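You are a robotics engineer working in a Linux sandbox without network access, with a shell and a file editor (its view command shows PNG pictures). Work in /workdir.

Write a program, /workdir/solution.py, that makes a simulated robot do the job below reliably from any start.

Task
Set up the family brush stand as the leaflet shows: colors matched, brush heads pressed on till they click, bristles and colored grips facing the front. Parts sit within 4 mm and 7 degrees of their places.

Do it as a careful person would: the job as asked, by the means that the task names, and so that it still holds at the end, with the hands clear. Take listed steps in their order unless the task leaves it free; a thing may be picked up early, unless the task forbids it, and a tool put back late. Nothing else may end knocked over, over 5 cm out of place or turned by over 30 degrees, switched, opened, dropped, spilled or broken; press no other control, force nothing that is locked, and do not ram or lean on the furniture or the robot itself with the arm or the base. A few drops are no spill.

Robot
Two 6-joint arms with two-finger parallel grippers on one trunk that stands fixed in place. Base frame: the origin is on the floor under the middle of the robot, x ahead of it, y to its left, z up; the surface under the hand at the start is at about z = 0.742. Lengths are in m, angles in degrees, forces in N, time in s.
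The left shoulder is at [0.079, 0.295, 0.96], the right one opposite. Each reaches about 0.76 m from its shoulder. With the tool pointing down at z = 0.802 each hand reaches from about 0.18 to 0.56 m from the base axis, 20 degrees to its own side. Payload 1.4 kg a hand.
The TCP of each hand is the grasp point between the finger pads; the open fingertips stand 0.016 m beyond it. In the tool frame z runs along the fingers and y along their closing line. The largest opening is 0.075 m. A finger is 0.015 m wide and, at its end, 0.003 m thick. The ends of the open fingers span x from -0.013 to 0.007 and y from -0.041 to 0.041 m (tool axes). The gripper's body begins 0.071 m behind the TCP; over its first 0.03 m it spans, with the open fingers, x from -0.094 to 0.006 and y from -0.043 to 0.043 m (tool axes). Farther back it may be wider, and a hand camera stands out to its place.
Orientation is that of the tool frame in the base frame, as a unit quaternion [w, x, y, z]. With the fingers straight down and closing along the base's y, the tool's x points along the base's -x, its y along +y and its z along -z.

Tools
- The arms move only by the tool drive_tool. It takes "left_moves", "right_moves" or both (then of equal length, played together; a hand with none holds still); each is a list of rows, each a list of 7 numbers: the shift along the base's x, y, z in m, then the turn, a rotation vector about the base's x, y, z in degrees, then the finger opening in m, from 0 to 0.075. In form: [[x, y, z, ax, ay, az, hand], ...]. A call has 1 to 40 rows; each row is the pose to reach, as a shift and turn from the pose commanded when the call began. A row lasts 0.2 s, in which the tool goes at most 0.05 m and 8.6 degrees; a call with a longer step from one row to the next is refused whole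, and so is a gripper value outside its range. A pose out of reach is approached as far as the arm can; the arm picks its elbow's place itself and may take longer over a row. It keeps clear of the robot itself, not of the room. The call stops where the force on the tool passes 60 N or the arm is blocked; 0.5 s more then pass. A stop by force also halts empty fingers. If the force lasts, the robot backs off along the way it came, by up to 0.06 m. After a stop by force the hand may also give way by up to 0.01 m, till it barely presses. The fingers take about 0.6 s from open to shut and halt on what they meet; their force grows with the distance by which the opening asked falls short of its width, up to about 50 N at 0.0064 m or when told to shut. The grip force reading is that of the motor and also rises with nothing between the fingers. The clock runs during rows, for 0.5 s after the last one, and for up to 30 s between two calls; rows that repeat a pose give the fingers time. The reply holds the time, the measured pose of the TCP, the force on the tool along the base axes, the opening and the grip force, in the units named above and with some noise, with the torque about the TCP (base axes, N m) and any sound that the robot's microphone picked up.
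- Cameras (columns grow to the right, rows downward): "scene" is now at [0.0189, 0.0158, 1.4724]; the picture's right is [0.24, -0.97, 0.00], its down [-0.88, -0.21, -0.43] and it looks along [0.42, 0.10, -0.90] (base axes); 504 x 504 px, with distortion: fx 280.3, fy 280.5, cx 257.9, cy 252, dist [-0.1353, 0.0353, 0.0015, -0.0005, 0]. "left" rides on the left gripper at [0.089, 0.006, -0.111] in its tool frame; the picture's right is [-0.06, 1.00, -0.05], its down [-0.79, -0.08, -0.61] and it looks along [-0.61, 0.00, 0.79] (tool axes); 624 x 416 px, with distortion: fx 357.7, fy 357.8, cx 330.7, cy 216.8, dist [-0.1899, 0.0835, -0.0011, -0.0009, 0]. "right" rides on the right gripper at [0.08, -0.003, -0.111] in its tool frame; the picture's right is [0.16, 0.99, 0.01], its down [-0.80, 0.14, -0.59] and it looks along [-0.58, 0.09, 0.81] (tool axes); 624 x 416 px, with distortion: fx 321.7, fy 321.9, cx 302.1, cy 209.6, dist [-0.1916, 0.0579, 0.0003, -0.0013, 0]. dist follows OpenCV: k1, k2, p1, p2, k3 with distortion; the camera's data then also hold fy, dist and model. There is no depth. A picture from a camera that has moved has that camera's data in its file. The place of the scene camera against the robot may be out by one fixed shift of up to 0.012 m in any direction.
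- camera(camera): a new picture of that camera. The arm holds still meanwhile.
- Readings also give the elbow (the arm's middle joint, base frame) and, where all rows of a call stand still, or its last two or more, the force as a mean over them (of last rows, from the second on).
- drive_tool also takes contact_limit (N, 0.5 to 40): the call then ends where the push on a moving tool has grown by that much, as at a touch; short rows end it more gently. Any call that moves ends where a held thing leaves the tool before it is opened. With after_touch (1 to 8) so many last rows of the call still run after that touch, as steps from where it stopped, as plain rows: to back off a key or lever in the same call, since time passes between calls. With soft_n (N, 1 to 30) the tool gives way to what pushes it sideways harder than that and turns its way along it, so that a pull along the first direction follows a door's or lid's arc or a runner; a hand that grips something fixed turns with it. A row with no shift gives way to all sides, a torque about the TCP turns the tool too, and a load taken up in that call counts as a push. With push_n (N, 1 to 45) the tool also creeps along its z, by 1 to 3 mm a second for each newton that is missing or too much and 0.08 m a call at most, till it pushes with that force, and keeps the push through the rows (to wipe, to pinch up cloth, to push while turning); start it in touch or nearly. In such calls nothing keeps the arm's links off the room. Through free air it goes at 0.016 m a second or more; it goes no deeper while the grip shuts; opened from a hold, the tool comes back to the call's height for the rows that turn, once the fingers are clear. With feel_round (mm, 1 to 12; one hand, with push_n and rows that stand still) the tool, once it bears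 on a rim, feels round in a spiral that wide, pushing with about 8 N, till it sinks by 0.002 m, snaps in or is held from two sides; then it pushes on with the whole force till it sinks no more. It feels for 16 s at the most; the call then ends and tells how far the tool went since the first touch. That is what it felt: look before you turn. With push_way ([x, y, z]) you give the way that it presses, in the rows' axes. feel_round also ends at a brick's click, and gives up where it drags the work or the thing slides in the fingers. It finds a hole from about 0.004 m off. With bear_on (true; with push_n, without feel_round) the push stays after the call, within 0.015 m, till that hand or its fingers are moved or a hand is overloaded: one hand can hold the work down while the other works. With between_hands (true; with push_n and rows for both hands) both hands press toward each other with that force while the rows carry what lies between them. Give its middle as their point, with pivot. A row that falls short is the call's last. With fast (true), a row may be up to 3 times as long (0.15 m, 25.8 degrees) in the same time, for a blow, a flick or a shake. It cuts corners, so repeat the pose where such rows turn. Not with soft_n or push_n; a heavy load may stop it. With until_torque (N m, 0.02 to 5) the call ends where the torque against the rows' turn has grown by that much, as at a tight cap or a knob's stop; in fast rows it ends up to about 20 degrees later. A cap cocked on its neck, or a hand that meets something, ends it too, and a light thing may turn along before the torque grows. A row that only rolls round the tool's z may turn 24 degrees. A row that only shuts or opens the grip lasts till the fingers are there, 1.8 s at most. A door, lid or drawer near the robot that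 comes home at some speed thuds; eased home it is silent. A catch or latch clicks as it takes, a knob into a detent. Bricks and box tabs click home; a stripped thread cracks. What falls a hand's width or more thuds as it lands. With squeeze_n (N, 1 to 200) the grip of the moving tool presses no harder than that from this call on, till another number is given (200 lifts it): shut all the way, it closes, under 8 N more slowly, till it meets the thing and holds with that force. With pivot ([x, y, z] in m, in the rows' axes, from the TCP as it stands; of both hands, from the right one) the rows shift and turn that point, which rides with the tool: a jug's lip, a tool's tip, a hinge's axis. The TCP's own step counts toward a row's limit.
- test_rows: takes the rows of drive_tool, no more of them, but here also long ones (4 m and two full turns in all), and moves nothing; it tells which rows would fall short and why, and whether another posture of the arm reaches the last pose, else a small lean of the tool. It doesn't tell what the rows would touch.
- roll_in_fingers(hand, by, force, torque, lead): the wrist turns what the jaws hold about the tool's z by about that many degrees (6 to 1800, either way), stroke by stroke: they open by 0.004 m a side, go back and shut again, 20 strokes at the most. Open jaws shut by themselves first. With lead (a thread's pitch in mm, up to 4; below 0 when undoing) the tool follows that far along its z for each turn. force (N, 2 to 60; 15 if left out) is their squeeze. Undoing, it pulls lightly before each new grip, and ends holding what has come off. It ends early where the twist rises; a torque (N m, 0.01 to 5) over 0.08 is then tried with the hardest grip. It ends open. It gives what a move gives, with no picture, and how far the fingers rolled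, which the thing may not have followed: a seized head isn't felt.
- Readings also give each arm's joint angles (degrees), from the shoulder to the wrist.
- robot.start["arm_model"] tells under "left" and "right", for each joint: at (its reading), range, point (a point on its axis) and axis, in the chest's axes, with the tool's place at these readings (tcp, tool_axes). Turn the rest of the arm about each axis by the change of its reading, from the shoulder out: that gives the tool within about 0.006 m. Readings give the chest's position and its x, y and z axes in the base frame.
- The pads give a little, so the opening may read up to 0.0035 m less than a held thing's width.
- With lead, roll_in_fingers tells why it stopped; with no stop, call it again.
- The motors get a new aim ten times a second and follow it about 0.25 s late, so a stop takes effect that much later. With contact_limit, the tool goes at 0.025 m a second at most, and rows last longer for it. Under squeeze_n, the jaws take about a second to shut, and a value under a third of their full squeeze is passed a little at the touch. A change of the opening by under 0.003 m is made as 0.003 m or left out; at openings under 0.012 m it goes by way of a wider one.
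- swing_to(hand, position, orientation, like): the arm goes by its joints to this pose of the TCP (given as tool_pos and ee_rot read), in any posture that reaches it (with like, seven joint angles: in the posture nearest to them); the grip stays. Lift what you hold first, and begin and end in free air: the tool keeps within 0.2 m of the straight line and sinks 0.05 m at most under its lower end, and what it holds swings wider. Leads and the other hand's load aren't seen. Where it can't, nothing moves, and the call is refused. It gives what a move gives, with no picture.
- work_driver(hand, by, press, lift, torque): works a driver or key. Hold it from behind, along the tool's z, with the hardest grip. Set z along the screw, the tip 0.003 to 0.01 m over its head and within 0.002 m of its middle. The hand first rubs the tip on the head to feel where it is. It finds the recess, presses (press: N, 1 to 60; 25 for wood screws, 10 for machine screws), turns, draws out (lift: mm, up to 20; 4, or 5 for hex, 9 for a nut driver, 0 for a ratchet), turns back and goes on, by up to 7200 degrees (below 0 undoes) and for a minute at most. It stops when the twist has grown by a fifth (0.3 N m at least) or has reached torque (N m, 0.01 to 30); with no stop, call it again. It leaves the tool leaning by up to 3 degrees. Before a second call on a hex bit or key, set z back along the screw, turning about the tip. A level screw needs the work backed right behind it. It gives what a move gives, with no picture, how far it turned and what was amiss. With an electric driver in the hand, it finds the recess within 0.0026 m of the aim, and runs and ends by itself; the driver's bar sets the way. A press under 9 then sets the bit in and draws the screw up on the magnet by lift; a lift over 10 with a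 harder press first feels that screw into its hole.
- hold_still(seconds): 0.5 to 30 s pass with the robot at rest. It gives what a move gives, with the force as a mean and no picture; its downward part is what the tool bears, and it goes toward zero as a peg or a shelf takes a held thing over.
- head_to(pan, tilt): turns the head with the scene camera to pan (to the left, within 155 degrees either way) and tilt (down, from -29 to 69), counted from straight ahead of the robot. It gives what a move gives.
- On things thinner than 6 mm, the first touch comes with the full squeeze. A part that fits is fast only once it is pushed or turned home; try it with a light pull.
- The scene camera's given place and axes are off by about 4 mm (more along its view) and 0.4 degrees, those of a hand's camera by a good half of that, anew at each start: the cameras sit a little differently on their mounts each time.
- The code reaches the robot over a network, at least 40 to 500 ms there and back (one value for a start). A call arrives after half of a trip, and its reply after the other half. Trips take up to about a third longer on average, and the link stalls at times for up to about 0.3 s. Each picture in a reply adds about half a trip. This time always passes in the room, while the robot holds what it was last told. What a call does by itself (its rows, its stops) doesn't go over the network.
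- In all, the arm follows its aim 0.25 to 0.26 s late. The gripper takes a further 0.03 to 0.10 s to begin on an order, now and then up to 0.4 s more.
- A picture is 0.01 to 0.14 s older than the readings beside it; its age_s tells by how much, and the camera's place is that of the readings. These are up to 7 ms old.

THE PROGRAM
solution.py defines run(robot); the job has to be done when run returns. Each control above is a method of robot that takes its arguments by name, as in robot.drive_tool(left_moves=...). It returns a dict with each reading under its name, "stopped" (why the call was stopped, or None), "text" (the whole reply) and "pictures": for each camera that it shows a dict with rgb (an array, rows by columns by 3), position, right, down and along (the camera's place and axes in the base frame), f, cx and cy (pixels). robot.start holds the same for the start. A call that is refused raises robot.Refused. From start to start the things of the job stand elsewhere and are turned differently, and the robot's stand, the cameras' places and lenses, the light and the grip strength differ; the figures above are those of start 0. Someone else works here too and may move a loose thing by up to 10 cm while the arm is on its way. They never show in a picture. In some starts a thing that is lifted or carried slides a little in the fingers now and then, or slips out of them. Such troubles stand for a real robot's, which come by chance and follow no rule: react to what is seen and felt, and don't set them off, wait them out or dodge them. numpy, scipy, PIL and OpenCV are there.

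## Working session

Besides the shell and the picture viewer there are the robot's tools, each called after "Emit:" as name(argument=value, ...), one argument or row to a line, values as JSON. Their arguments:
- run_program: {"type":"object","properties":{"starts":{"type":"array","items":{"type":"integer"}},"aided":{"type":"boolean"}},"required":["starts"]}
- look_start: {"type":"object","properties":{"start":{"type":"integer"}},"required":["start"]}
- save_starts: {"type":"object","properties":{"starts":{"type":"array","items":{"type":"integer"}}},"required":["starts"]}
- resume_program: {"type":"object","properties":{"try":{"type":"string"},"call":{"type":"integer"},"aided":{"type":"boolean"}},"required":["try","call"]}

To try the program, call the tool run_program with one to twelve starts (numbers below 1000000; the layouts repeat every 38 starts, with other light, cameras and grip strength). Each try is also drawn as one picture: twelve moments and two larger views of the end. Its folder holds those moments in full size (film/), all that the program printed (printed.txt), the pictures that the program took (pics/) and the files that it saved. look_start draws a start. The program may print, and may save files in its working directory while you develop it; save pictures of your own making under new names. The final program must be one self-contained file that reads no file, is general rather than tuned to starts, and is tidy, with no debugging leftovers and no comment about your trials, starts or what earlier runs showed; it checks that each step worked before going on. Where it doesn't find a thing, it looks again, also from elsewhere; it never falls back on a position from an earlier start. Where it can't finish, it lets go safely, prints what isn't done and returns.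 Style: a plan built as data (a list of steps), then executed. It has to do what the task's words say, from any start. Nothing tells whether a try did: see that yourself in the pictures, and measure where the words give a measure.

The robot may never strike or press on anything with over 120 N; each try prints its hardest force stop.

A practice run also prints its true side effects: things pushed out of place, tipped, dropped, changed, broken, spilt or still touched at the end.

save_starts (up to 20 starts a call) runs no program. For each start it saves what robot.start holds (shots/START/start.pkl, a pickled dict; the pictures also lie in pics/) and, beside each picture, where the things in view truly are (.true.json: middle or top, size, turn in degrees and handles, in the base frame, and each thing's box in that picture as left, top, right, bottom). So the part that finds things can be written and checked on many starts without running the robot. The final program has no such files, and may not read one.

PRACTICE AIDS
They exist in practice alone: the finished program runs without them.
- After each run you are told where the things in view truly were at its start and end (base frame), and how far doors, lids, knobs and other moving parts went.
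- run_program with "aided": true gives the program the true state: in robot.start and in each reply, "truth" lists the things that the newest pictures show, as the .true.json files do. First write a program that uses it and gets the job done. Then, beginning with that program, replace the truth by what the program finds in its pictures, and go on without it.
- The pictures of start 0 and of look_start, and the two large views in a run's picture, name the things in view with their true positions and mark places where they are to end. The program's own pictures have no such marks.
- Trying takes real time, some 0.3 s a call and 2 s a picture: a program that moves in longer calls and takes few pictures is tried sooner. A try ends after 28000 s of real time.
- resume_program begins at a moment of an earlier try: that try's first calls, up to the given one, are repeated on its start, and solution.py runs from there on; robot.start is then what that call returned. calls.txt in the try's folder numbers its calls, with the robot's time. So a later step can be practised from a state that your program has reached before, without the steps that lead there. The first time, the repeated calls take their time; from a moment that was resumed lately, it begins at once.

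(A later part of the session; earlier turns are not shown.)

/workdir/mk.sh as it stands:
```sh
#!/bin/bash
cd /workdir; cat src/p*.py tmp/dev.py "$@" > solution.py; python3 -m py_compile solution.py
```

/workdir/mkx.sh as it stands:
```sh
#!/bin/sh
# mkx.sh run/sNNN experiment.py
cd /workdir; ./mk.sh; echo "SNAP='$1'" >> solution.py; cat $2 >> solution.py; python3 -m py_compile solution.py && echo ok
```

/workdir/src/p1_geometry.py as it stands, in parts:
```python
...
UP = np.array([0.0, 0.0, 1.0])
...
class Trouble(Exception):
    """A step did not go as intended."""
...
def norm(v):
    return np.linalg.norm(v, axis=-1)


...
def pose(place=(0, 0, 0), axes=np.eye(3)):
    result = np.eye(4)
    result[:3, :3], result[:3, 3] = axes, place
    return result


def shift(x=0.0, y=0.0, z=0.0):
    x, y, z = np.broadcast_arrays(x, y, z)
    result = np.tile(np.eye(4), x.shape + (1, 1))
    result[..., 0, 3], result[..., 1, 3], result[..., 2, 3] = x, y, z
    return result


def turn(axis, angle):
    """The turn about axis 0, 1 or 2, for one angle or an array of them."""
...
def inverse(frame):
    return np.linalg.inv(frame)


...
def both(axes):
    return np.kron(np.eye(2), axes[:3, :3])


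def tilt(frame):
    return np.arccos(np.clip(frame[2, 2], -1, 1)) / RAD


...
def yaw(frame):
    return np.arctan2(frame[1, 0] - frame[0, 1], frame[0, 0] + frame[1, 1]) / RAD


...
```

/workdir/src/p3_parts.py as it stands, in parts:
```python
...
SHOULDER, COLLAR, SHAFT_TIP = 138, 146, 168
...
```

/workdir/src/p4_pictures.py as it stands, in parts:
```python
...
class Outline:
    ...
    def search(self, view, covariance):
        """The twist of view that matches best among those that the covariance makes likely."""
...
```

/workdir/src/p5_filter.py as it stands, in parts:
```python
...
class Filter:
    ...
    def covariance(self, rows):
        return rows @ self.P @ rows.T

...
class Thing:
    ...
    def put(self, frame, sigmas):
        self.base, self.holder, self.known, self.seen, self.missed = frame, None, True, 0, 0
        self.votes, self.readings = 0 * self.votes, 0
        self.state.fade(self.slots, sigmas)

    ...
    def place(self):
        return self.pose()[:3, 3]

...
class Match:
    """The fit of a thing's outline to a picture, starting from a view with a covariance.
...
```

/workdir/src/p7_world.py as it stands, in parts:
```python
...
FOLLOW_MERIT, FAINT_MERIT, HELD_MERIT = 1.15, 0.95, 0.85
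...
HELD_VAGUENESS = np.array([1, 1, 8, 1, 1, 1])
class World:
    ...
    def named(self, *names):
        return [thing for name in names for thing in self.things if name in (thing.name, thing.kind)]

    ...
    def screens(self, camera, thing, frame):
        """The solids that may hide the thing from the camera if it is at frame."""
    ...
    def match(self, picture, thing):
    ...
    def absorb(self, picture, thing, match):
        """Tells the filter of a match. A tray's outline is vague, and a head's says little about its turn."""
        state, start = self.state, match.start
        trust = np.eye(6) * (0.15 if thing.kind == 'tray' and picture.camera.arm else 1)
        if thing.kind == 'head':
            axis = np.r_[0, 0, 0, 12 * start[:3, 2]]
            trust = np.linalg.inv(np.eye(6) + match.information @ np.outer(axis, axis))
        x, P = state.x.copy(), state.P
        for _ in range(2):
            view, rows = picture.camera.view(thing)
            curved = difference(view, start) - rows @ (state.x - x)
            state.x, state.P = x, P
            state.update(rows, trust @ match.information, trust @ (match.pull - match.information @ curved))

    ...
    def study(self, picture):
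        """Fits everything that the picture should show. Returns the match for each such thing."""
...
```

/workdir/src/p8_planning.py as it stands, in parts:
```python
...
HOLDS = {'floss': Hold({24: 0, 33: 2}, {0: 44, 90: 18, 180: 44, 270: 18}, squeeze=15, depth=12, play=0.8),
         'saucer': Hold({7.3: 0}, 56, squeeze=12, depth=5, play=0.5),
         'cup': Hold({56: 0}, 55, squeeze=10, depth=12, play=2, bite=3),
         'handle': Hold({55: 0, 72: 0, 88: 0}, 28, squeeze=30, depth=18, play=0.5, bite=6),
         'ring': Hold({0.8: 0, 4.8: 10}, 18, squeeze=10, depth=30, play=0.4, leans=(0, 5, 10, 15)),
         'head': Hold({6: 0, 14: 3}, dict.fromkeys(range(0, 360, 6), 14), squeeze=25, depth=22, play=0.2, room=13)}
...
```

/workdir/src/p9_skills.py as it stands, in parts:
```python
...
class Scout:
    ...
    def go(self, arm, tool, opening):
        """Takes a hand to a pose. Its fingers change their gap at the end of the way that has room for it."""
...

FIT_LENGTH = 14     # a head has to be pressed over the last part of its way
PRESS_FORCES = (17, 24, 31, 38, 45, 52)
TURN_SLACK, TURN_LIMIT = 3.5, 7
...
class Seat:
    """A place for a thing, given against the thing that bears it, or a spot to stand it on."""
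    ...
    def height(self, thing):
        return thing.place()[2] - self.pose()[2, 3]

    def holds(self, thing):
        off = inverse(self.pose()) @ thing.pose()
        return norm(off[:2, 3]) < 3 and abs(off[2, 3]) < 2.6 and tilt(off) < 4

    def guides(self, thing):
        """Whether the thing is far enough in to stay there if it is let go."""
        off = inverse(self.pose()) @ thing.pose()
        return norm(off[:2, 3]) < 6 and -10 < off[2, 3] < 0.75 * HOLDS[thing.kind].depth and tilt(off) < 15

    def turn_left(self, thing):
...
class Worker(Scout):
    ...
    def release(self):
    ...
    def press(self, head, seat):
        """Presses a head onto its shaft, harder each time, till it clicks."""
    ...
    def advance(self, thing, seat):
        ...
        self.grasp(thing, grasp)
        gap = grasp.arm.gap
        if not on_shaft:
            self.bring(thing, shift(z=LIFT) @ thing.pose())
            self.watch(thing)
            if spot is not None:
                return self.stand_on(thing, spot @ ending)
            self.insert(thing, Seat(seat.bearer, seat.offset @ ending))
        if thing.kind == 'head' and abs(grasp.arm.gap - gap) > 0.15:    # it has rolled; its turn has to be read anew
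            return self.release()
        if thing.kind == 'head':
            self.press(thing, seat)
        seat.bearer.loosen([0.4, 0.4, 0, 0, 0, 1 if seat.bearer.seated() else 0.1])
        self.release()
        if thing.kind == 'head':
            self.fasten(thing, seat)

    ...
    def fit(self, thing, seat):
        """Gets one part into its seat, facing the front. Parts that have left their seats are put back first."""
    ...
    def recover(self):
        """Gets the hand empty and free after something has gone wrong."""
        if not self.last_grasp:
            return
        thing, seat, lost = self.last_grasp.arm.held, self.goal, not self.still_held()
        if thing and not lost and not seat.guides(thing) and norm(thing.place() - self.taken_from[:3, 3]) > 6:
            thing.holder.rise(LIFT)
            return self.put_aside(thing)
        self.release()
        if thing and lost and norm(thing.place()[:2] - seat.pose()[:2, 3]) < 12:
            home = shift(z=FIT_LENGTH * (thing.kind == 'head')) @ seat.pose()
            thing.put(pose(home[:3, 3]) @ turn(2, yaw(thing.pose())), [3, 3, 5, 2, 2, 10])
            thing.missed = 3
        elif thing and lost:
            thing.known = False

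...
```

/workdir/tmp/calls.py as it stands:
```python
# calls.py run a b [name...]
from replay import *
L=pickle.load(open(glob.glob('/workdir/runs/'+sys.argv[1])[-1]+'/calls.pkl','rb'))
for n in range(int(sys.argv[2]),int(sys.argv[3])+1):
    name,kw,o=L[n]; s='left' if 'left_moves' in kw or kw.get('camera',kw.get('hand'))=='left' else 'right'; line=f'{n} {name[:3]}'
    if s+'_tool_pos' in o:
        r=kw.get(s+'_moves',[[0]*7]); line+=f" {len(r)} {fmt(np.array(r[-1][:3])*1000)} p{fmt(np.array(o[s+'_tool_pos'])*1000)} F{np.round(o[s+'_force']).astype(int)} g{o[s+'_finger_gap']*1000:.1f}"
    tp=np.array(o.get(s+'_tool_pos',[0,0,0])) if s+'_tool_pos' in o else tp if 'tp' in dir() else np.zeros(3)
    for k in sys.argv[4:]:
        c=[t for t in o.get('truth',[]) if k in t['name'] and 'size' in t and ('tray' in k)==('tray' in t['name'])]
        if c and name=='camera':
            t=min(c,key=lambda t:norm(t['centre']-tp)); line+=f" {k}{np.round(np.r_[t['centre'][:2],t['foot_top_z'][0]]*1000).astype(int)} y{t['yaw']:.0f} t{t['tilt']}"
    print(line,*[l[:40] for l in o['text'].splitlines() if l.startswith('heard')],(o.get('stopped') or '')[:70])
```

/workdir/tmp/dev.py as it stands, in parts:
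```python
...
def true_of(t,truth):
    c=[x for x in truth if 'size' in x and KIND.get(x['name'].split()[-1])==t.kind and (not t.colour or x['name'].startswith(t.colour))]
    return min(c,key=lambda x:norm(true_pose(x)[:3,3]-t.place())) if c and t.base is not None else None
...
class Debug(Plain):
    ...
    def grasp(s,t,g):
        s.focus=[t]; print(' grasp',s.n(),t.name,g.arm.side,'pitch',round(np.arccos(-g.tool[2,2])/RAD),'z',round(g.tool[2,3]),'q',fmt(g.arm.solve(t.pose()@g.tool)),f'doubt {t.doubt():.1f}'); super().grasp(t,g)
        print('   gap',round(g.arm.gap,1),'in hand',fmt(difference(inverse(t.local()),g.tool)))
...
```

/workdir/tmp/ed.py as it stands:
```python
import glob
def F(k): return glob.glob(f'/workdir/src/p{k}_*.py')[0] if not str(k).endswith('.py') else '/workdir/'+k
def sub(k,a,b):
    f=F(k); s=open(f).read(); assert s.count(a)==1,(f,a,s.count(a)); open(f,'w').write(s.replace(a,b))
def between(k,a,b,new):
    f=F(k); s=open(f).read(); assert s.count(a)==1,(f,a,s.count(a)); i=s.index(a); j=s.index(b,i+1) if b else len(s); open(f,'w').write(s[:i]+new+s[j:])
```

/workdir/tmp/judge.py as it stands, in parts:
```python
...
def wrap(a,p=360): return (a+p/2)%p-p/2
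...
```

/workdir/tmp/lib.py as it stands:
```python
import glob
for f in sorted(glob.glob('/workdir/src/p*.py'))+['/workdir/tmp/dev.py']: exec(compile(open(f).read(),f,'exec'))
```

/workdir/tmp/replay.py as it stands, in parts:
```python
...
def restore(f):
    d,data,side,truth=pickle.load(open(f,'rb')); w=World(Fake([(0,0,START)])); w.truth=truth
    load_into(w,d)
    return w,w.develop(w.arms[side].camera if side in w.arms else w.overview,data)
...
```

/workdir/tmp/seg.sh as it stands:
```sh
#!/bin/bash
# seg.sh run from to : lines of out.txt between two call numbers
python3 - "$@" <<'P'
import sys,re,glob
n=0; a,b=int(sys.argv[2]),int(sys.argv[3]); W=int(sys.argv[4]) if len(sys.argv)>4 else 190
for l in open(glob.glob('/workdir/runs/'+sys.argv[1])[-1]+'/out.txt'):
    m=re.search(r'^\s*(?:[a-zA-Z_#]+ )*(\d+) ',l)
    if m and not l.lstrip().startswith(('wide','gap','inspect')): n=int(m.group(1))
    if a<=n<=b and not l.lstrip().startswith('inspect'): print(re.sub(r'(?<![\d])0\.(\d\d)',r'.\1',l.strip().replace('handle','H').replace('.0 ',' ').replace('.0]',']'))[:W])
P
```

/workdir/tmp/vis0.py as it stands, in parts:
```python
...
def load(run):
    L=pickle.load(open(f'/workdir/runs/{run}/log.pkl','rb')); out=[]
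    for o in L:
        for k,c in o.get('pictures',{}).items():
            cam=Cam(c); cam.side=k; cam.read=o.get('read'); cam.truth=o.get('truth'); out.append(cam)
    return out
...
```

Emit:
run_program(
  starts=[33,21,30],
  aided=true,
)

```text
start 33: the program ran to its end; ended at 1559 s after 690 calls; force stops 0; side effects: none; picture: runs/041_start33/film.png
truly, at the start (base frame, m): family brush stand middle [0.525, 0.013, 0.752], turned -2.0 degrees; pink toothbrush handle middle [0.532, 0.373, 0.819], turned 41.0 degrees; pink ring middle [0.489, -0.382, 0.735], turned 173.0 degrees; blue toothbrush handle middle [0.531, 0.313, 0.819], turned -112.0 degrees; blue ring middle [0.439, -0.167, 0.739], turned 11.0 degrees; green toothbrush handle middle [0.529, 0.253, 0.819], turned 136.0 degrees; green ring middle [0.398, -0.3, 0.739], turned -170.0 degrees; floss box middle [0.445, 0.331, 0.758], turned -99.0 degrees; gray drip saucer middle [0.407, -0.225, 0.742], turned -93.0 degrees; yellow rinsing cup middle [0.409, 0.286, 0.775], turned -109.0 degrees; brush head middle [0.517, -0.185, 0.775], turned -49.0 degrees; brush head middle [0.504, -0.268, 0.771], turned -74.0 degrees; brush head middle [0.506, -0.303, 0.775], turned -95.0 degrees; brush head tray middle [0.448, -0.238, 0.743], turned -95.0 degrees; handle tray middle [0.466, 0.314, 0.739], turned -91.0 degrees
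truly, at the end (base frame, m): family brush stand middle [0.525, 0.013, 0.752], turned -2.0 degrees; pink toothbrush handle middle [0.413, 0.016, 0.839], turned -2.0 degrees; pink ring middle [0.413, 0.015, 0.897], turned -119.0 degrees; blue toothbrush handle middle [0.465, 0.015, 0.839], turned -2.0 degrees; blue ring middle [0.465, 0.015, 0.897], turned -24.0 degrees; green toothbrush handle middle [0.517, 0.013, 0.839], turned -3.0 degrees; green ring middle [0.517, 0.014, 0.897], turned -70.0 degrees; floss box middle [0.566, 0.012, 0.778], turned 179.0 degrees; gray drip saucer middle [0.63, 0.01, 0.762], turned -103.0 degrees; yellow rinsing cup middle [0.63, 0.01, 0.799], turned -137.0 degrees; brush head middle [0.517, 0.012, 0.937], turned -3.0 degrees; brush head middle [0.465, 0.013, 0.937], turned -1.0 degrees; brush head middle [0.515, 0.108, 0.737], turned -68.0 degrees; handle tray middle [0.464, 0.314, 0.739], turned -91.0 degrees; brush head tray middle [0.452, -0.237, 0.743], turned -95.0 degrees

start 21: the program ran to its end; ended at 1094 s after 604 calls; force stops 0; side effects: none; picture: runs/041_start21/film.png
truly, at the start (base frame, m): family brush stand middle [0.456, -0.032, 0.758], turned -46.0 degrees; pink toothbrush handle middle [0.418, 0.316, 0.825], turned 27.0 degrees; pink ring middle [0.37, -0.408, 0.741], turned 171.0 degrees; blue toothbrush handle middle [0.397, 0.372, 0.825], turned 141.0 degrees; blue ring middle [0.404, -0.208, 0.745], turned -149.0 degrees; green toothbrush handle middle [0.439, 0.26, 0.825], turned -62.0 degrees; green ring middle [0.329, -0.348, 0.745], turned 136.0 degrees; floss box middle [0.308, 0.34, 0.764], turned -26.0 degrees; gray drip saucer middle [0.326, -0.297,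 0.748], turned 46.0 degrees; yellow rinsing cup middle [0.337, 0.259, 0.781], turned -34.0 degrees; brush head middle [0.472, -0.186, 0.778], turned -98.0 degrees; brush head middle [0.485, -0.254, 0.778], turned -108.0 degrees; brush head middle [0.452, -0.317, 0.778], turned -64.0 degrees; brush head tray middle [0.4, -0.277, 0.749], turned -83.0 degrees; handle tray middle [0.357, 0.293, 0.745], turned -69.0 degrees; toothbrush leaflet middle [0.736, 0.024, 0.869], turned -87.0 degrees
truly, at the end (base frame, m): family brush stand middle [0.456, -0.032, 0.758], turned -46.0 degrees; pink toothbrush handle middle [0.378, 0.05, 0.845], turned -47.0 degrees; pink ring middle [0.378, 0.051, 0.903], turned -64.0 degrees; blue toothbrush handle middle [0.414, 0.012, 0.845], turned -47.0 degrees; blue ring middle [0.414, 0.012, 0.903], turned 167.0 degrees; green toothbrush handle middle [0.45, -0.026, 0.845], turned -46.0 degrees; green ring middle [0.45, -0.025, 0.903], turned 132.0 degrees; floss box middle [0.483, -0.06, 0.784], turned 133.0 degrees; gray drip saucer middle [0.526, -0.107, 0.768], turned -2.0 degrees; yellow rinsing cup middle [0.525, -0.108, 0.805], turned -73.0 degrees; brush head middle [0.449, -0.027, 0.944], turned -46.0 degrees; brush head middle [0.413, 0.011, 0.944], turned -47.0 degrees; brush head middle [0.377, 0.049, 0.944], turned -47.0 degrees; handle tray middle [0.356, 0.293, 0.745], turned -69.0 degrees; brush head tray middle [0.406, -0.279, 0.749], turned -83.0 degrees; blue pajama top middle [0.537, 0.554, 0.766], its own corners (two of the hem, then the upper outer ends) [[0.561, 0.565, 0.749], [0.537, 0.572, 0.738], [0.469, 0.636, 0.738], [0.572, 0.457, 0.752]], the middle of its top edge [0.487, 0.531, 0.738], 22% lying open

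start 30: the program ran to its end; ended at 2072 s after 727 calls; force stops 0; side effects: none; picture: runs/041_start30/film.png
truly, at the start (base frame, m): family brush stand middle [0.433, 0.026, 0.766], turned 112.0 degrees; pink toothbrush handle middle [0.418, 0.235, 0.833], turned 128.0 degrees; pink ring middle [0.401, -0.399, 0.749], turned -76.0 degrees; blue toothbrush handle middle [0.42, 0.295, 0.833], turned -10.0 degrees; blue ring middle [0.268, -0.337, 0.753], turned 18.0 degrees; green toothbrush handle middle [0.422, 0.355, 0.833], turned -146.0 degrees; green ring middle [0.359, -0.205, 0.753], turned 50.0 degrees; floss box middle [0.337, 0.329, 0.772], turned 111.0 degrees; gray drip saucer middle [0.272, -0.263, 0.756], turned -180.0 degrees; yellow rinsing cup middle [0.301, 0.269, 0.789], turned -142.0 degrees; brush head middle [0.404, -0.206, 0.79], turned -95.0 degrees; brush head middle [0.399, -0.266, 0.79], turned -95.0 degrees; brush head middle [0.394, -0.326, 0.79], turned -95.0 degrees; brush head tray middle [0.336, -0.261, 0.757], turned -95.0 degrees; handle tray middle [0.355, 0.297, 0.753], turned -92.0 degrees
truly, at the end (base frame, m): family brush stand middle [0.43, 0.024, 0.766], turned 110.0 degrees; pink toothbrush handle middle [0.467, -0.082, 0.853], turned 107.0 degrees; blue toothbrush handle middle [0.449, -0.032, 0.853], turned 110.0 degrees; green toothbrush handle middle [0.432, 0.017, 0.853], turned 111.0 degrees; green ring middle [0.432, 0.017, 0.911], turned 95.0 degrees; floss box middle [0.416, 0.061, 0.792], turned -70.0 degrees; gray drip saucer middle [0.394, 0.122, 0.776], turned -144.0 degrees; yellow rinsing cup middle [0.395, 0.123, 0.813], turned -170.0 degrees; brush head middle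 [0.469, -0.081, 0.952], turned 108.0 degrees; brush head middle [0.464, -0.033, 0.963], turned 115.0 degrees; brush head middle [0.391, -0.326, 0.79], turned -95.0 degrees; handle tray middle [0.354, 0.296, 0.753], turned -92.0 degrees; brush head tray middle [0.332, -0.261, 0.757], turned -95.0 degrees; blue pajama top middle [0.608, 0.534, 0.774], its own corners (two of the hem, then the upper outer ends) [[0.633, 0.542, 0.757], [0.612, 0.552, 0.746], [0.555, 0.626, 0.746], [0.627, 0.433, 0.76]], the middle of its top edge [0.556, 0.52, 0.746], 22% lying open
```

```bash
cd /workdir; python3 tmp/judge.py '041*'; N=70 python3 tmp/ev.py '041_*' | sed 's/D:[a-z]*[0-9]* | //g; s/## [0-9]* heard: snap | //g'
```

```text
041_start21 OK [3.5 1. ] snaps 3
041_start30 FAIL [16.4  5. ] snaps 1 brush head 16.4mm 5deg t24 Stopped because neither hand can bring the head to its place. Not done: heads pressed on, bristles to the front; everything still in place; each head has clicked, in line with its grip; hands clear
041_start33 FAIL [18.1 13. ] snaps 2 brush head 18.1mm 13deg t25 Stopped because neither hand can bring the head to its place. Not done: heads pressed on, bristles to the front; everything still in place; each head has clicked, in line with its grip; hands clear
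== 041_start21
MOVED head 347-355 [ 6. -2.  0.] | D:c603
== 041_start30
MOVED brush 182-184 [-3. -2. -2.] | BLOCKED 431 green ring 7.4 for 0 | MOVED head 473-475 [-3. -1.  0.] | TROUBLE 617 the head is not where it was read_turn | TROUBLE 633 neither hand can bring the head to its place plan_carry | TROUBLE 635 neither hand can bring the head to its place plan_carry | TROUBLE 637 neither hand can bring the head to its place plan_carry | TROUBLE 705 neither hand can bring the head to its place plan_carry | TROUBLE 707 neither hand can bring the head to its place plan_carry | TROUBLE 709 neither hand can bring the head to its place plan_carry | TROUBLE 724 neither hand can bring the head to its place plan_carry | TROUBLE 726 neither hand can bring the head to its place plan_carry | Stopped because neither hand can bring the head to its place. Not done: heads pressed on, bristles to the fron
== 041_start33
MOVED head 378-386 [3. 1. 0.] | TROUBLE 634 the head is not where it was read_turn | ## 641 heard: thud, thud | TROUBLE 655 neither hand can bring the head to its place plan_carry | TROUBLE 657 neither hand can bring the head to its place plan_carry | TROUBLE 659 neither hand can bring the head to its place plan_carry | TROUBLE 663 neither hand can bring the head to its place plan_carry | TROUBLE 665 neither hand can bring the head to its place plan_carry | TROUBLE 667 neither hand can bring the head to its place plan_carry | TROUBLE 687 neither hand can bring the head to its place plan_carry | TROUBLE 689 neither hand can bring the head to its place plan_carry | Stopped because neither hand can bring the head to its place. Not done: heads pressed on, bristles to the fron
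```

```bash
cd /workdir; tmp/seg.sh '041_*t30' 575 634 200; echo; tmp/seg.sh '041_*t33' 596 656 200
```

```text
576 r head(111,.85,1.13,1) [6.3 -1.2 4.7 0.8]
579 r head(131,.95,1.36,1) [6.1 -0.7 5.2 1.1]
581 r head(109,.94,1.66,0) [6 -0.5 5.4 0.6]
grasp 581 head right pitch 30 z 21 q [-3.4 27.4 122.8 21 60.1 -62] doubt 0.9
584 r head(125,.81,.69,1) [6 -0.8 5.1 0.6]
586 r head(148,.70,.69,2) [5.9 -0.8 5.1 0.6]
588 r head(168,.79,.59,1) [5.9 -0.8 5.2 0.6]
592 r head(82,.56,.53,4) [7.2 -0.6 5 0.6]
gap 12.9 in hand [0.1 0.1 -0.5 0.3 0.4 0.6]
594 r head(87,.76,.62,3) [6.6 -0.4 4.9 0.8]
insert 594 head ending 0,0
596 r blueH(105,.67,.78,2) head(86,.70,.22,0) [4.8 0 6.1 0.4] [6.3 0.6 5.2 -0] est[-3.6 6 53.1 0.2 -0.2 0.1] true[-2.4 6.5 52 0] tilt 1,0
598 r blueH(132,.73,.77,2) head(86,.77,.26,0) [4.6 0.7 6 -0.3] [6.3 0.6 5.2 -0.1] est[-0.7 2.5 24.6 -0 -0.2 0.4] true[0.6 2.5 24 1] tilt 1,0
601 r blueH(129,.65,.80,3) head(86,.83,.22,0) [5 0.6 5.6 -0.1] [6.3 0.6 5.2 -0.1] est[-0 0.1 24.6 -0.6 -0.8 -0.4] true[0.6 0.5 24 0] tilt 1,0
wide blue ring .59,0->2.00 [1.6 1.1 2.5 0.2 -1.4 0.5]
603 r blueH(121,.71,.72,14) head(84,.81,.23,0) [4.4 0.1 5.7 -0.1] [4.3 -0.2 5.2 -0.1] est[1.8 1.7 15.7 -0.1 -1.5 -0.4] true[0.6 1.5 15 0] tilt 0,1
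wide blue ring .76,2->2.18 [-1.8 -0.8 -3.6 -0.1 -0.2 0.3]
607 r blueH(100,.69,.84,2) head!(123,.33,.38,3) [-3.4 -6.3 9.2 -2.1] [6.3 0.7 5.2 -0.1] est[2.1 1.3 15.8 -0.1 -1.6 -0.4] true[10.6 8.4 11 2] tilt 24,0
610 r head!(125,.31,.40,18) [-3.4 -6.4 9.2 -2.2]
612 r head(101,.66,1.04,15) [2.8 -4.8 11.7 -2.3]
615 l pinkH!(134,.47,.48,1) head!(126,.51,.69,1) [2.7 -4.8 11.7 -2.4]
617 l pinkH!(137,.42,.46,2) head!(94,.43,.58,3) [2.7 -4.9 11.7 67.2]
TROUBLE 617 the head is not where it was ['work_on', 'advance', 'read_turn']
620 r  [2.7 -5 11.7 67.2]
622 r  [2.7 -5 11.7 67.2]
624 r  [2.7 -5 11.7 67.2]
wide saucer 1.63,2->1.92 [0.3 0.6 -0.5 0.2 -0 -0]
626 r head!(71,.76,.35,0) [2.7 -5 11.7 67.2]
628 r  [2.7 -5 11.7 67.2]
found 628 head 1.80 [652.9 80.2 760.6] [198.2 140.1 -205.2 -87.3]
630 r head(59,.56,.89,3) [197 139.3 -204.5 -85.2]
633 l head!(131,.37,.70,5) [197 139.3 -204.5 -85.2]
TROUBLE 633 neither hand can bring the head to its place ['work_on', 'advance', 'plan_carry']

597 r head(114,.83,1.12,1) [-8.6 1 6 -0.3]
599 r head(131,.79,1.07,1) [-8.7 0.9 5.9 -0.3]
601 r head(156,.78,.63,1) [-8.7 0.9 5.9 -0.3]
605 r head(75,.61,.53,5) [-7.7 2.9 5.4 0.7]
gap 12.9 in hand [0.1 0.3 0.9 0.4 -0.3 -0.2]
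607 r head(85,.67,.80,1) [-7.9 2 5.8 -0.4]
insert 607 head ending 0,0
wide head 1.30,1->1.90 [0 0.2 -4.9 7.4 0.7 0.3]
609 r pinkH(104,.75,1.10,1) head(55,.84,1.06,7) [-7.4 -0.1 6.8 -2.3] [-7.3 1.8 5.9 0.1] est[2.1 0.8 55.8 3.5 -1.8 -0.5] true[1 0.5 55 4] tilt 1,0
611 r pinkH(185,.81,1.24,1) head(63,.76,.92,1) [-8 0 6.7 -2] [-7.3 1.8 5.9 0.1] est[1.5 -0.7 26 -0.7 -0.2 -0.3] true[2 1.5 25 4] tilt 4,0
617 r pinkH(185,.77,1.26,0) head(64,.75,.89,0) [-7.5 0.8 7 -2] [-7.3 1.8 5.9 0.1] est[-0.4 0.1 24.8 -0.7 0.4 -0.2] true[0 1.5 23 4] tilt 3,0
wide pink ring 2.29,31->2.38 [-1 0.5 1 0.1 -0.1 0.1]
wide head 1.63,1->1.99 [0.2 -0.1 -8.1 6.3 0.9 0.4]
619 r pinkH(185,.89,1.31,8) head(45,.89,1.10,6) [-9.4 -2.4 7.8 -1.7] [-8.2 0.8 6.4 0.1] est[0.8 0.9 16.7 4.1 -1.5 0.1] true[1 1.5 15 4] tilt 3,1
623 r pinkH(145,.88,1.27,3) head!(115,.47,1.32,34) [-7.1 -14.7 10.3 -3.7] [-8.1 1.8 5.9 -0.9] est[1 0.6 16.7 4 -1.4 0.1] true[-1.1 14.5 12 5] tilt 26,0
626 r head!(99,.38,.65,26) [-7 -14.7 10.3 -3.7]
628 r head(86,.47,1.32,24) [-7.3 -5.4 14.6 -3.4]
630 r head!(153,.53,1.27,42) [-7.2 -5.4 14.6 -3.4]
634 l head!(61,.48,.71,13) [-7.1 -5.3 14.5 -130.7]
TROUBLE 634 the head is not where it was ['work_on', 'advance', 'read_turn']
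636 l  [-2.8 -4.3 14.5 -134.6]
638 l  [-2.7 -4.2 14.5 -134.6]
found 638 head 2.14 [493.5 -16.4 777.7] [11.4 -31.1 -148.7 166.3]
640 l head!(17,.59,.07,15) [11.4 -31.1 -148.7 166.3]
## 641 heard: thud, thud
642 l  [11.4 -31.1 -148.7 166.3]
644 l  [11.5 -31.1 -148.7 166.3]
646 l  [11.5 -31.1 -148.7 166.4]
649 r head!(90,.34,.75,33) [11.5 -31.1 -148.7 166.4]
651 r head!(95,.27,.65,18) [11.5 -31 -148.7 166.4]
653 r head(104,.46,.91,20) [47.5 -141 27.1 -138.6]
655 r head!(90,.37,.92,7) [47.5 -140.9 27.1 -138.6]
TROUBLE 655 neither hand can bring the head to its place ['work_on', 'advance', 'plan_carry']
```

```bash
cd /workdir/tmp; cat > gaps.py <<'E'
import sys,glob,pickle,re,numpy as np
for d in sorted(glob.glob('/workdir/runs/'+sys.argv[1])):
    L=pickle.load(open(d+'/calls.pkl','rb')); lines=open(d+'/out.txt').read().splitlines()
    for i,l in enumerate(lines):
        m=re.match(r' insert (\d+) head',l)
        if not m: continue
        n=int(m.group(1)); g=[x for x in lines[:i] if x.startswith(' grasp')][-1]; s=g.split()[3]; out=[]
        for k in range(n-1,len(L)):
            name,kw,o=L[k]
            if s+'_finger_gap' in o:
                if kw.get('squeeze_n')==200 or o[s+'_finger_gap']>.02: break
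                v=f"{o[s+'_finger_gap']*1000:.1f}/{o[s+'_finger_force']:.0f}"
                if not out or out[-1].split('/')[0]!=v.split('/')[0]: out.append(v)
        ys=[re.search(r'true\[.* (\S+)\]',x).group(1) for x in lines[i+1:i+12] if 'true[' in x and x.split()[0].isdigit() and int(x.split()[0])<k]
        print(d[-11:],n,g.split(' q')[0].split(maxsplit=3)[3],*out,'yaw',*ys)
E
python3 gaps.py '041*'
```

```text
041_start21 434 right pitch 30 z 29 12.8/26 yaw -1.0 0.0 0.0 0.0
041_start21 475 right pitch 25 z 21 12.8/24 yaw 1.0 0.0 1.0 1.0 1.0
041_start21 519 right pitch 45 z 21 13.1/24 12.8/24 yaw 1.0 1.0 1.0
041_start30 512 right pitch 25 z 21 12.9/18 yaw 2.0 2.0 2.0 2.0 2.0
041_start30 594 right pitch 30 z 21 12.6/24 yaw 0.0 1.0 0.0 0.0
041_start33 512 right pitch 40 z 21 12.9/24 yaw 0.0 0.0 1.0 0.0 1.0
041_start33 561 right pitch 35 z 21 13.7/23 yaw 1.0 1.0 1.0 1.0
041_start33 607 right pitch 30 z 21 12.9/23 12.5/22 yaw 4.0 4.0 4.0 4.0
```

```bash
cd /workdir/tmp; cat > ht.py <<'E'
from replay import *
import re
def seen(w,p,head):
    view,rows=p.camera.view(head)
    cov=w.state.covariance(rows)+both(view)@np.diag(np.square([.3,.3,.3,0,0,10]))@both(view).T
    sc=w.screens(p.camera,head,head.pose())
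    m=max((Match(p,head.solids,view@turn(2,a),cov,sc,HELD_MERIT,HELD_VAGUENESS) for a in (-14,0,14)),key=lambda m:m.merit)
    return yaw(inverse(view)@m.view),m
for d in sorted(glob.glob('/workdir/runs/'+sys.argv[1])):
    for l in open(d+'/out.txt'):
        m=re.match(r' insert (\d+) head',l)
        if not m: continue
        out=[]
        for n in range(int(m.group(1)),int(m.group(1))+40):
            f=f'{d}/s{n:03d}.pkl'
            if not glob.glob(f): continue
            w,p=restore(f); h=p.camera.arm.held
            if not h: break
            w.study(p); a,mm=seen(w,p,h); x=true_of(h,w.truth); st=w.named('stand')[0]; ts=true_of(st,w.truth)
            e=wrap(yaw(st.pose())-ts['yaw']) if ts else 0
            out.append(f"{n}:{a:.1f}({wrap(x['yaw']+e-yaw(h.pose())):.0f},q{mm.quality:.2f})")
        print(d[-7:],*out)
E
python3 ht.py '041*'; python3 zoom.py 5 200 041_start21:434:head 041_start21:521:head 041_start30:598:head 041_start33:565:head 041_start33:617:head
```

```text
start21 434:3.9(0,q0.82) 436:-12.4(-1,q0.91) 438:13.9(0,q0.93) 441:19.4(0,q0.88) 443:-7.7(0,q0.92) 446:1.8(0,q0.95) 448:-16.5(0,q0.93) 450:-17.0(0,q0.93) 452:-13.7(0,q0.94)
start21 475:15.5(0,q0.73) 477:-13.2(-0,q0.69) 479:-1.1(-1,q0.67) 484:-24.3(-0,q0.64) 486:-11.9(0,q0.68) 488:-22.5(0,q0.71) 491:-14.1(-1,q0.64) 493:-8.7(-1,q0.71) 495:-1.1(-1,q0.64) 497:-21.8(-1,q0.53)
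start21 519:-17.8(0,q0.98) 521:-18.1(-0,q0.94) 523:-17.8(-0,q0.93) 525:-2.4(-0,q0.91)
start30 512:0.4(-0,q0.68) 514:-1.0(0,q0.89) 516:1.1(0,q0.87) 521:-10.2(1,q0.93) 524:7.1(0,q0.87) 527:-14.2(0,q0.85) 530:9.8(0,q0.89) 532:-13.4(0,q0.89) 534:3.4(0,q0.82) 536:10.5(0,q0.92)
start30 594:-11.9(-0,q0.77) 596:12.0(-0,q0.77) 598:-12.2(1,q0.78) 601:12.2(0,q0.87) 603:2.9(0,q0.87)
start33 512:-8.0(-1,q0.83) 514:-12.7(-1,q0.87) 516:0.6(-1,q0.82) 525:19.2(-1,q0.80) 529:-13.0(-1,q0.71) 531:17.3(-1,q0.77) 534:-15.9(-1,q0.78) 536:-11.5(-1,q0.79) 538:-9.4(-1,q0.77) 540:17.6(-1,q0.76)
start33 561:-17.1(1,q0.82) 563:-16.5(1,q0.80) 565:-18.4(1,q0.87) 574:-16.7(1,q0.82) 576:-19.0(1,q0.88) 579:-18.6(1,q0.91) 581:4.7(1,q0.86) 583:-15.5(1,q0.88) 585:-12.7(1,q0.89)
start33 607:-13.7(1,q0.81) 609:-13.0(2,q0.82) 611:-10.0(2,q0.83) 617:-4.1(2,q0.77) 619:-26.1(2,q0.85)
```

View /workdir/tmp/a.png

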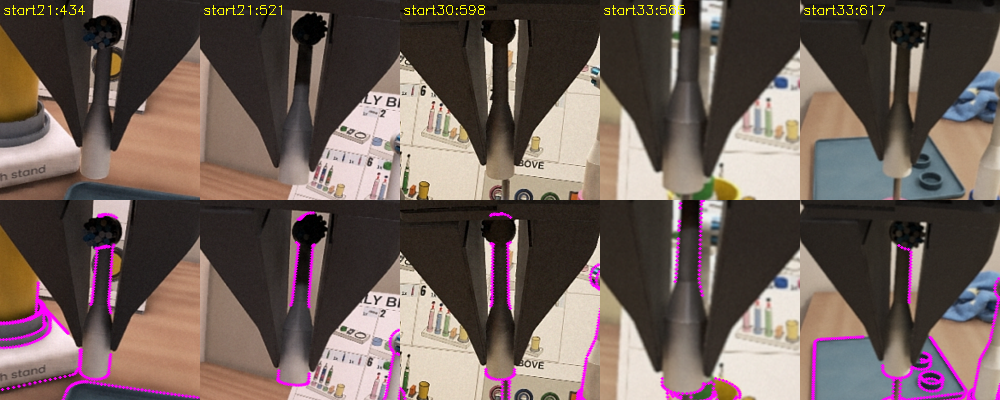

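```bash
cd /workdir/tmp; grep -n "def upright" -A2 ../src/p1_geometry.py; cat > e.py <<'E'
from ed import *
sub('9','''        if thing.kind == 'head' and abs(grasp.arm.gap - gap) > 0.15:    # it has rolled; its turn has to be read anew
            return self.release()
        if thing.kind == 'head':
            self.press(thing, seat)
''','''        if thing.kind == 'head':
            if gap - grasp.arm.gap > EDGE_TO_FLAT:
                raise Trouble('the head has rolled in the fingers')
            self.press(thing, seat)
''')
sub('9','''PRESS_FORCES = (''','''EDGE_TO_FLAT = 0.55     # and is at least this much wider across its edges than across its sides
PRESS_FORCES = (''')
sub('9','FIT_LENGTH = 14     #','FIT_LENGTH = 14         #')
sub('9','''        """Whether the thing is far enough in to stay there if it is let go."""
        off = inverse(self.pose()) @ thing.pose()
        return norm(off[:2, 3]) < 6 and -10 < off[2, 3] < 0.75 * HOLDS[thing.kind].depth and tilt(off) < 15
''','''        off = inverse(self.pose()) @ thing.pose()
        return norm(off[:2, 3]) < 6 and -10 < off[2, 3] < 0.75 * HOLDS[thing.kind].depth and tilt(off) < 15

    def keeps(self, thing):
        """Whether the thing is far enough in to stay there if it is let go."""
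        return self.guides(thing) and (thing.kind != 'head' or self.height(thing) < FIT_LENGTH - 3)
''')
sub('9',"not lost and not seat.guides(thing) and","not lost and not seat.keeps(thing) and")
sub('9','''            home = shift(z=FIT_LENGTH * (thing.kind == 'head')) @ seat.pose()
            thing.put(pose(home[:3, 3]) @ turn(2, yaw(thing.pose())), [3, 3, 5, 2, 2, 10])
''','''            height, lean = (FIT_LENGTH, 16) if thing.kind == 'head' else (0, 2)
            thing.put(pose(seat.pose()[:3, 3] + height * UP) @ turn(2, yaw(thing.pose())), [3, 3, 5, lean, lean, 10])
''')
E
python3 e.py; cat > x2.py <<'E'
def experiment(robot):
    w=K.world; h=[t for t in w.named('head') if t.place()[2]>900 and t not in K.seats][0]; seat=Seat(w.named('blue handle')[0],shift(z=COLLAR))
    K.last_grasp=None; h.put(pose(seat.pose()[:3,3]+14*UP)@turn(2,yaw(h.pose())),[3,3,5,16,16,10]); h.missed=3
    K.fit(h,seat)
E
cd ..; ./mkx.sh 041_start30/s607 tmp/x2.py
```

```text
108:def upright(frame):
109-    return tilt(frame) < 30
110-
ok
```

Emit:
resume_program(
  try="041_start30",
  call=606,
  aided=true,
)

```text
start 30: the program ran to its end; ended at 1204 s after 63 calls; force stops 0; side effects: none; picture: runs/042_start30/film.png
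truly, at the start (base frame, m): family brush stand middle [0.433, 0.026, 0.766], turned 112.0 degrees; pink toothbrush handle middle [0.418, 0.235, 0.833], turned 128.0 degrees; pink ring middle [0.401, -0.399, 0.749], turned -76.0 degrees; blue toothbrush handle middle [0.42, 0.295, 0.833], turned -10.0 degrees; blue ring middle [0.268, -0.337, 0.753], turned 18.0 degrees; green toothbrush handle middle [0.422, 0.355, 0.833], turned -146.0 degrees; green ring middle [0.359, -0.205, 0.753], turned 50.0 degrees; floss box middle [0.337, 0.329, 0.772], turned 111.0 degrees; gray drip saucer middle [0.272, -0.263, 0.756], turned -180.0 degrees; yellow rinsing cup middle [0.301, 0.269, 0.789], turned -142.0 degrees; brush head middle [0.404, -0.206, 0.79], turned -95.0 degrees; brush head middle [0.399, -0.266, 0.79], turned -95.0 degrees; brush head middle [0.394, -0.326, 0.79], turned -95.0 degrees; brush head tray middle [0.336, -0.261, 0.757], turned -95.0 degrees; handle tray middle [0.355, 0.297, 0.753], turned -92.0 degrees
truly, at the end (base frame, m): family brush stand middle [0.419, 0.018, 0.766], turned 105.0 degrees; pink toothbrush handle middle [0.449, -0.09, 0.853], turned 103.0 degrees; pink ring middle [0.449, -0.091, 0.911], turned -57.0 degrees; blue toothbrush handle middle [0.435, -0.041, 0.853], turned 106.0 degrees; blue ring middle [0.435, -0.041, 0.911], turned -34.0 degrees; green toothbrush handle middle [0.421, 0.011, 0.853], turned 106.0 degrees; green ring middle [0.421, 0.011, 0.911], turned 91.0 degrees; floss box middle [0.408, 0.056, 0.792], turned -75.0 degrees; gray drip saucer middle [0.391, 0.118, 0.776], turned -149.0 degrees; yellow rinsing cup middle [0.392, 0.119, 0.813], turned -174.0 degrees; brush head middle [0.45, -0.09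, 0.952], turned 104.0 degrees; brush head middle [0.436, -0.04, 0.952], turned 109.0 degrees; brush head middle [0.391, -0.326, 0.79], turned -95.0 degrees; handle tray middle [0.354, 0.296, 0.753], turned -92.0 degrees; toothbrush leaflet middle [0.727, 0.007, 0.877], turned -99.0 degrees; brush head tray middle [0.332, -0.261, 0.757], turned -95.0 degrees
```

```bash
cd /workdir; tmp/seg.sh '042_*t30' 0 70 190; python3 tmp/calls.py '042_*t30' 14 34 stand 'blue tooth' 'brush head'| cut -c1-170;  tmp/seg.sh '041_*t30' 172 190 190;  python3 tmp/calls.py '041_*t30' 181 184 stand | cut -c1-170
```

```text
wide pink H 1.33,1->1.61 [-2.3 -2.3 2.7 0.2 -0.6 -0.5]
3 r head!(112,.78,.25,3) head!(120,.28,.39,18) [-4.4 -7.6 7.5 -2.2]
5 r head!(93,.55,.66,4) [-4.4 -7.6 7.5 -2.2]
7 r head(137,.86,.99,2) [6.4 0.8 6 -0.9]
10 l head(126,.79,1.08,1) [6.2 0.9 6 -0.8]
12 l head(124,.88,1.13,0) saucer!(95,.38,1.09,8) [6.1 0.9 6.2 -0.9]
grasp 12 head right pitch 55 z 20 q [33.7 26.6 80.9 43.1 90.1 4.2] doubt 0.9
16 r head!(136,.75,.39,1) [6.1 0.9 6.2 -0.9]
18 r head(154,.77,.43,1) [6 0.8 5.9 -0.9]
20 r head!(166,.73,.38,0) [5.9 0.8 6 -0.9]
24 r head(103,.84,.36,1) [5.4 0.9 6.1 -1.9]
gap 13.1 in hand [0.4 -1.3 -0 -0.2 0.1 -0.3]
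26 r head!(152,.73,.37,0) head(103,.81,.35,0) [5.8 0.6 6.2 -1.9]
insert 26 head ending 0,0
28 r blueH(68,.72,.71,0) head(104,.82,.71,1) [5.1 -0.1 5.8 -0.4] [6.1 0.2 5 -0.2] est[-2.3 3.1 53 0.1 0.1 0.4] true[-1.4 3.5 52 1] tilt 1,0
30 r blueH(96,.79,.63,3) head(103,.89,.70,0) [5.7 0.7 5.6 -0.7] [6.1 0.2 5 -0.2] est[-1.5 1 26.3 0.2 -0.2 0.1] true[-1.4 0.5 26 1] tilt 1,0
37 r blueH(97,.87,.63,1) head(103,.89,.69,0) [4.8 0.5 5.1 -0] [6.1 0.3 5 -0.2] est[-0 -0.5 26.4 -0.1 -0.7 -0.2] true[0.6 -0.5 26 0] tilt 1,0
39 r blueH(94,.87,.60,3) head(103,.85,.64,1) [5.2 -0.1 5.3 -0] [6.2 0.2 5 -0.2] est[-0.7 -1 15.5 -0 -0.9 -0.2] true[-0.4 -0.5 15 0] tilt 1,0
42 r blueH(97,.79,.53,3) head(99,.88,.62,0) [4.7 -0 5.7 0.1] [6.1 0.3 5 -0.2] est[-0.4 -0 5.9 -0.1 -0.4 -0.1] true[0.6 0.5 5 0] tilt 1,0
44 r blueH(93,.83,.53,7) head(99,.88,.62,4) [5.1 0.6 5.7 0.1] [6.1 0.4 5 -0.2] est[0.2 0.6 5.9 -0 -0.5 -0.1] true[0.6 0.5 5 0] tilt 1,0
46 r blueH(97,.76,.53,2) head(99,.87,.62,4) [5.3 -0.7 5.1 -0.1] [6.1 0.4 5 -0.2] est[0.2 0.4 5.3 0.3 -0.4 -0.4] true[0.6 1.5 5 0] tilt 1,0
## stopped 47 stopped in row 14 (right hand): the arm was blocked; the commanded pose is now the measured one
49 r blueH(107,.86,.60,1) head!(172,.76,.36,4) head(99,.84,.60,0) [5.7 1.5 6 0] [10.1 3.4 5.1 0.8] est[-2.6 -1.9 5.2 -0.7 -0.1 -0.2] true[1.6 0.5 4 1] tilt 2,0
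## 50 heard: snap
## stopped 50 stopped in row 14 (right hand): the arm was blocked; the commanded pose is now the measured one
wide floss 2.11,27->2.69 [1 -0.7 -5.9 0 -4.5 0.2]
52 r blueH!(104,.45,.51,7) greenH!(142,.16,.08,2) pinkring!(69,.12,.08,4) greenring!(87,.36,.53,1) head!(162,.27,.29,1) head(99,.86,.65,0) [6.7 1.9 6.4 -0.1] [18.1 7.4 4.6 2.8] est[-7.3 -4.9
wide green ring 1.02,1->1.95 [1.7 0.4 0.5 0.2 -2.6 -0.1]
56 r blueH(87,.57,.66,22) pinkring!(65,.26,.21,9) head!(101,.20,.17,1) head!(140,.72,.49,14) [13.9 5.1 6.5 1] [19.6 8.6 5 3.8] est[-6.5 -3.9 1.8 -1.2 1 -0.2] true[-0.4 0.5 0 3] tilt 1,0
wide stand 1.13,2->2.22 [0.9 -6.6 -9.5 0.4 -3.2 2.6]
wide floss 1.92,13->2.48 [-0 0.3 0.3 0.1 3.5 -2.6]
59 r stand(453,.85,1.37,15) [6.6 1.8 4.8 1.2]
61 r blueH(163,.74,.99,3) head!(65,.74,.19,0) head!(116,.73,.42,5) [6.6 1.9 5 -0.5]
63 r head(128,.83,1.02,7) [6.5 1.1 5 -2.8]
DONE 63 1204s head est[-0.1 0 0.2 -0.2 -0.1 0.3] true[-0.4 0.5 0 3] tilt 1,0
14 dri 2 [0.0 0.0 0.0] p[281.7 -432.2 1016.1] F[ 1 -1  1] g39.8 
15 dri 20 [161.6 390.9 -33.5] p[429.9 -46.1 978.6] F[-2 -2 -1] g39.8 
16 cam stand[430  24 745] y110 t0 blue tooth[449 -32 769] y110 t0 brush head[461 -23 926] y112 t24 
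17 dri 7 [4.5 -2.6 -32.1] p[440.6 -41.7 961.6] F[0 1 1] g39.8 
18 cam stand[430  24 745] y110 t0 blue tooth[449 -32 769] y110 t0 brush head[461 -23 926] y112 t24 
19 dri 6 [7.5 4.4 -9.4] p[445.8 -38.5 948.7] F[-1  0  0] g39.8 
20 cam stand[430  24 745] y110 t0 blue tooth[449 -32 769] y110 t0 brush head[461 -23 926] y112 t24 
21 dri 4 [-0.3 0.8 10.0] p[448.2 -39.0 946.5] F[-1  0  0] g39.8 
22 dri 3 [0.1 0.8 -0.6] p[449.1 -38.0 947.0] F[ 0  1 -1] g39.8 
23 dri 2 [0.0 0.0 0.0] p[449.0 -37.9 946.9] F[-2 -1 -1] g13.1 
24 cam stand[430  24 745] y110 t0 blue tooth[449 -32 769] y110 t0 brush head[461 -23 926] y113 t23 
25 dri 9 [-0.1 0.9 42.5] p[448.4 -37.9 977.0] F[ 0  0 -1] g13.1 
26 cam stand[430  24 745] y110 t0 blue tooth[449 -32 769] y110 t0 brush head[460 -23 955] y113 t24 
27 dri 9 [-5.1 -4.1 -4.0] p[443.9 -39.3 980.2] F[1 1 1] g13.1 
28 cam stand[430  24 745] y110 t0 blue tooth[449 -32 769] y110 t0 brush head[449 -28 967] y111 t1 
29 dri 9 [2.3 -4.1 -46.0] p[445.0 -41.2 952.8] F[0 0 1] g13.1 
30 cam stand[430  24 745] y110 t0 blue tooth[449 -32 769] y110 t0 brush head[449 -31 941] y111 t1 
31 dri 3 [0.5 3.8 13.1] p[445.8 -42.4 952.8] F[-1  0  0] g13.1 
32 dri 3 [-0.7 0.8 1.5] p[445.2 -40.7 953.3] F[0 0 0] g13.1 
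33 dri 4 [-0.0 0.0 0.1] p[445.0 -40.5 953.3] F[ 0  0 -1] g13.1 
34 dri 3 [0.2 -0.4 0.0] p[445.6 -41.5 953.3] F[0 0 0] g13.1 
172 r stand(318,.95,1.49,0) pinkH(188,.52,.84,0) [7.7 -0.5 5.8 -9.7] [5.2 -1.4 5.1 -0.2] est[-3.5 -1.1 18.7 0 1 0.5] true[-5 -2.2 18 10] tilt 0,0
182 r stand(327,.89,1.42,1) pinkH(156,.52,.80,0) [7.7 -0.6 5.5 -9.8] [5.2 -1.4 5 -0.2] est[-0.3 0.4 14.9 0.4 0.1 0.4] true[-3 -1.2 14 10] tilt 1,0
wide stand 1.79,15->2.29 [-0.8 0 -3.8 0 -1.8 -0.1]
184 r stand(342,.87,1.42,3) pinkH(132,.60,.81,1) [8 -0.2 5.6 -9.7] [5.6 -0.4 5 0.2] est[0.4 -0.3 0.6 -0.3 1.6 2.1] true[0.7 0.2 0 12] tilt 1,0
186 r stand(349,.91,1.36,1) pinkH(131,.65,.80,4) [7.1 1.5 5.8 -9.5] [4.6 0.6 5 0.3] est[1.3 -0.5 0.7 0.4 0.3 0.2] true[-0.3 -1.8 0 10] tilt 1,0
190 r stand(320,.94,1.55,0) pinkH(272,.71,.67,2) [7.4 0.7 5.5 -9.7] [4.1 0.6 5 0.3] est[2.2 0.3 0.4 0.1 0.3 0] true[-0.3 0.2 0 10] tilt 0,0
181 dri 7 [-7.9 -5.2 -24.5] p[473.4 -84.4 841.8] F[1 0 1] g26.7 
182 cam stand[433  26 745] y112 t0 
183 dri 5 [-11.8 -3.6 -18.4] p[468.1 -86.4 828.0] F[0 0 2] g26.7 
184 cam stand[430  24 745] y110 t0 
```

```bash
cd /workdir; ./mk.sh && echo built; rm -f runs/033*/s[0-9]*.pkl
```

```text
built
```

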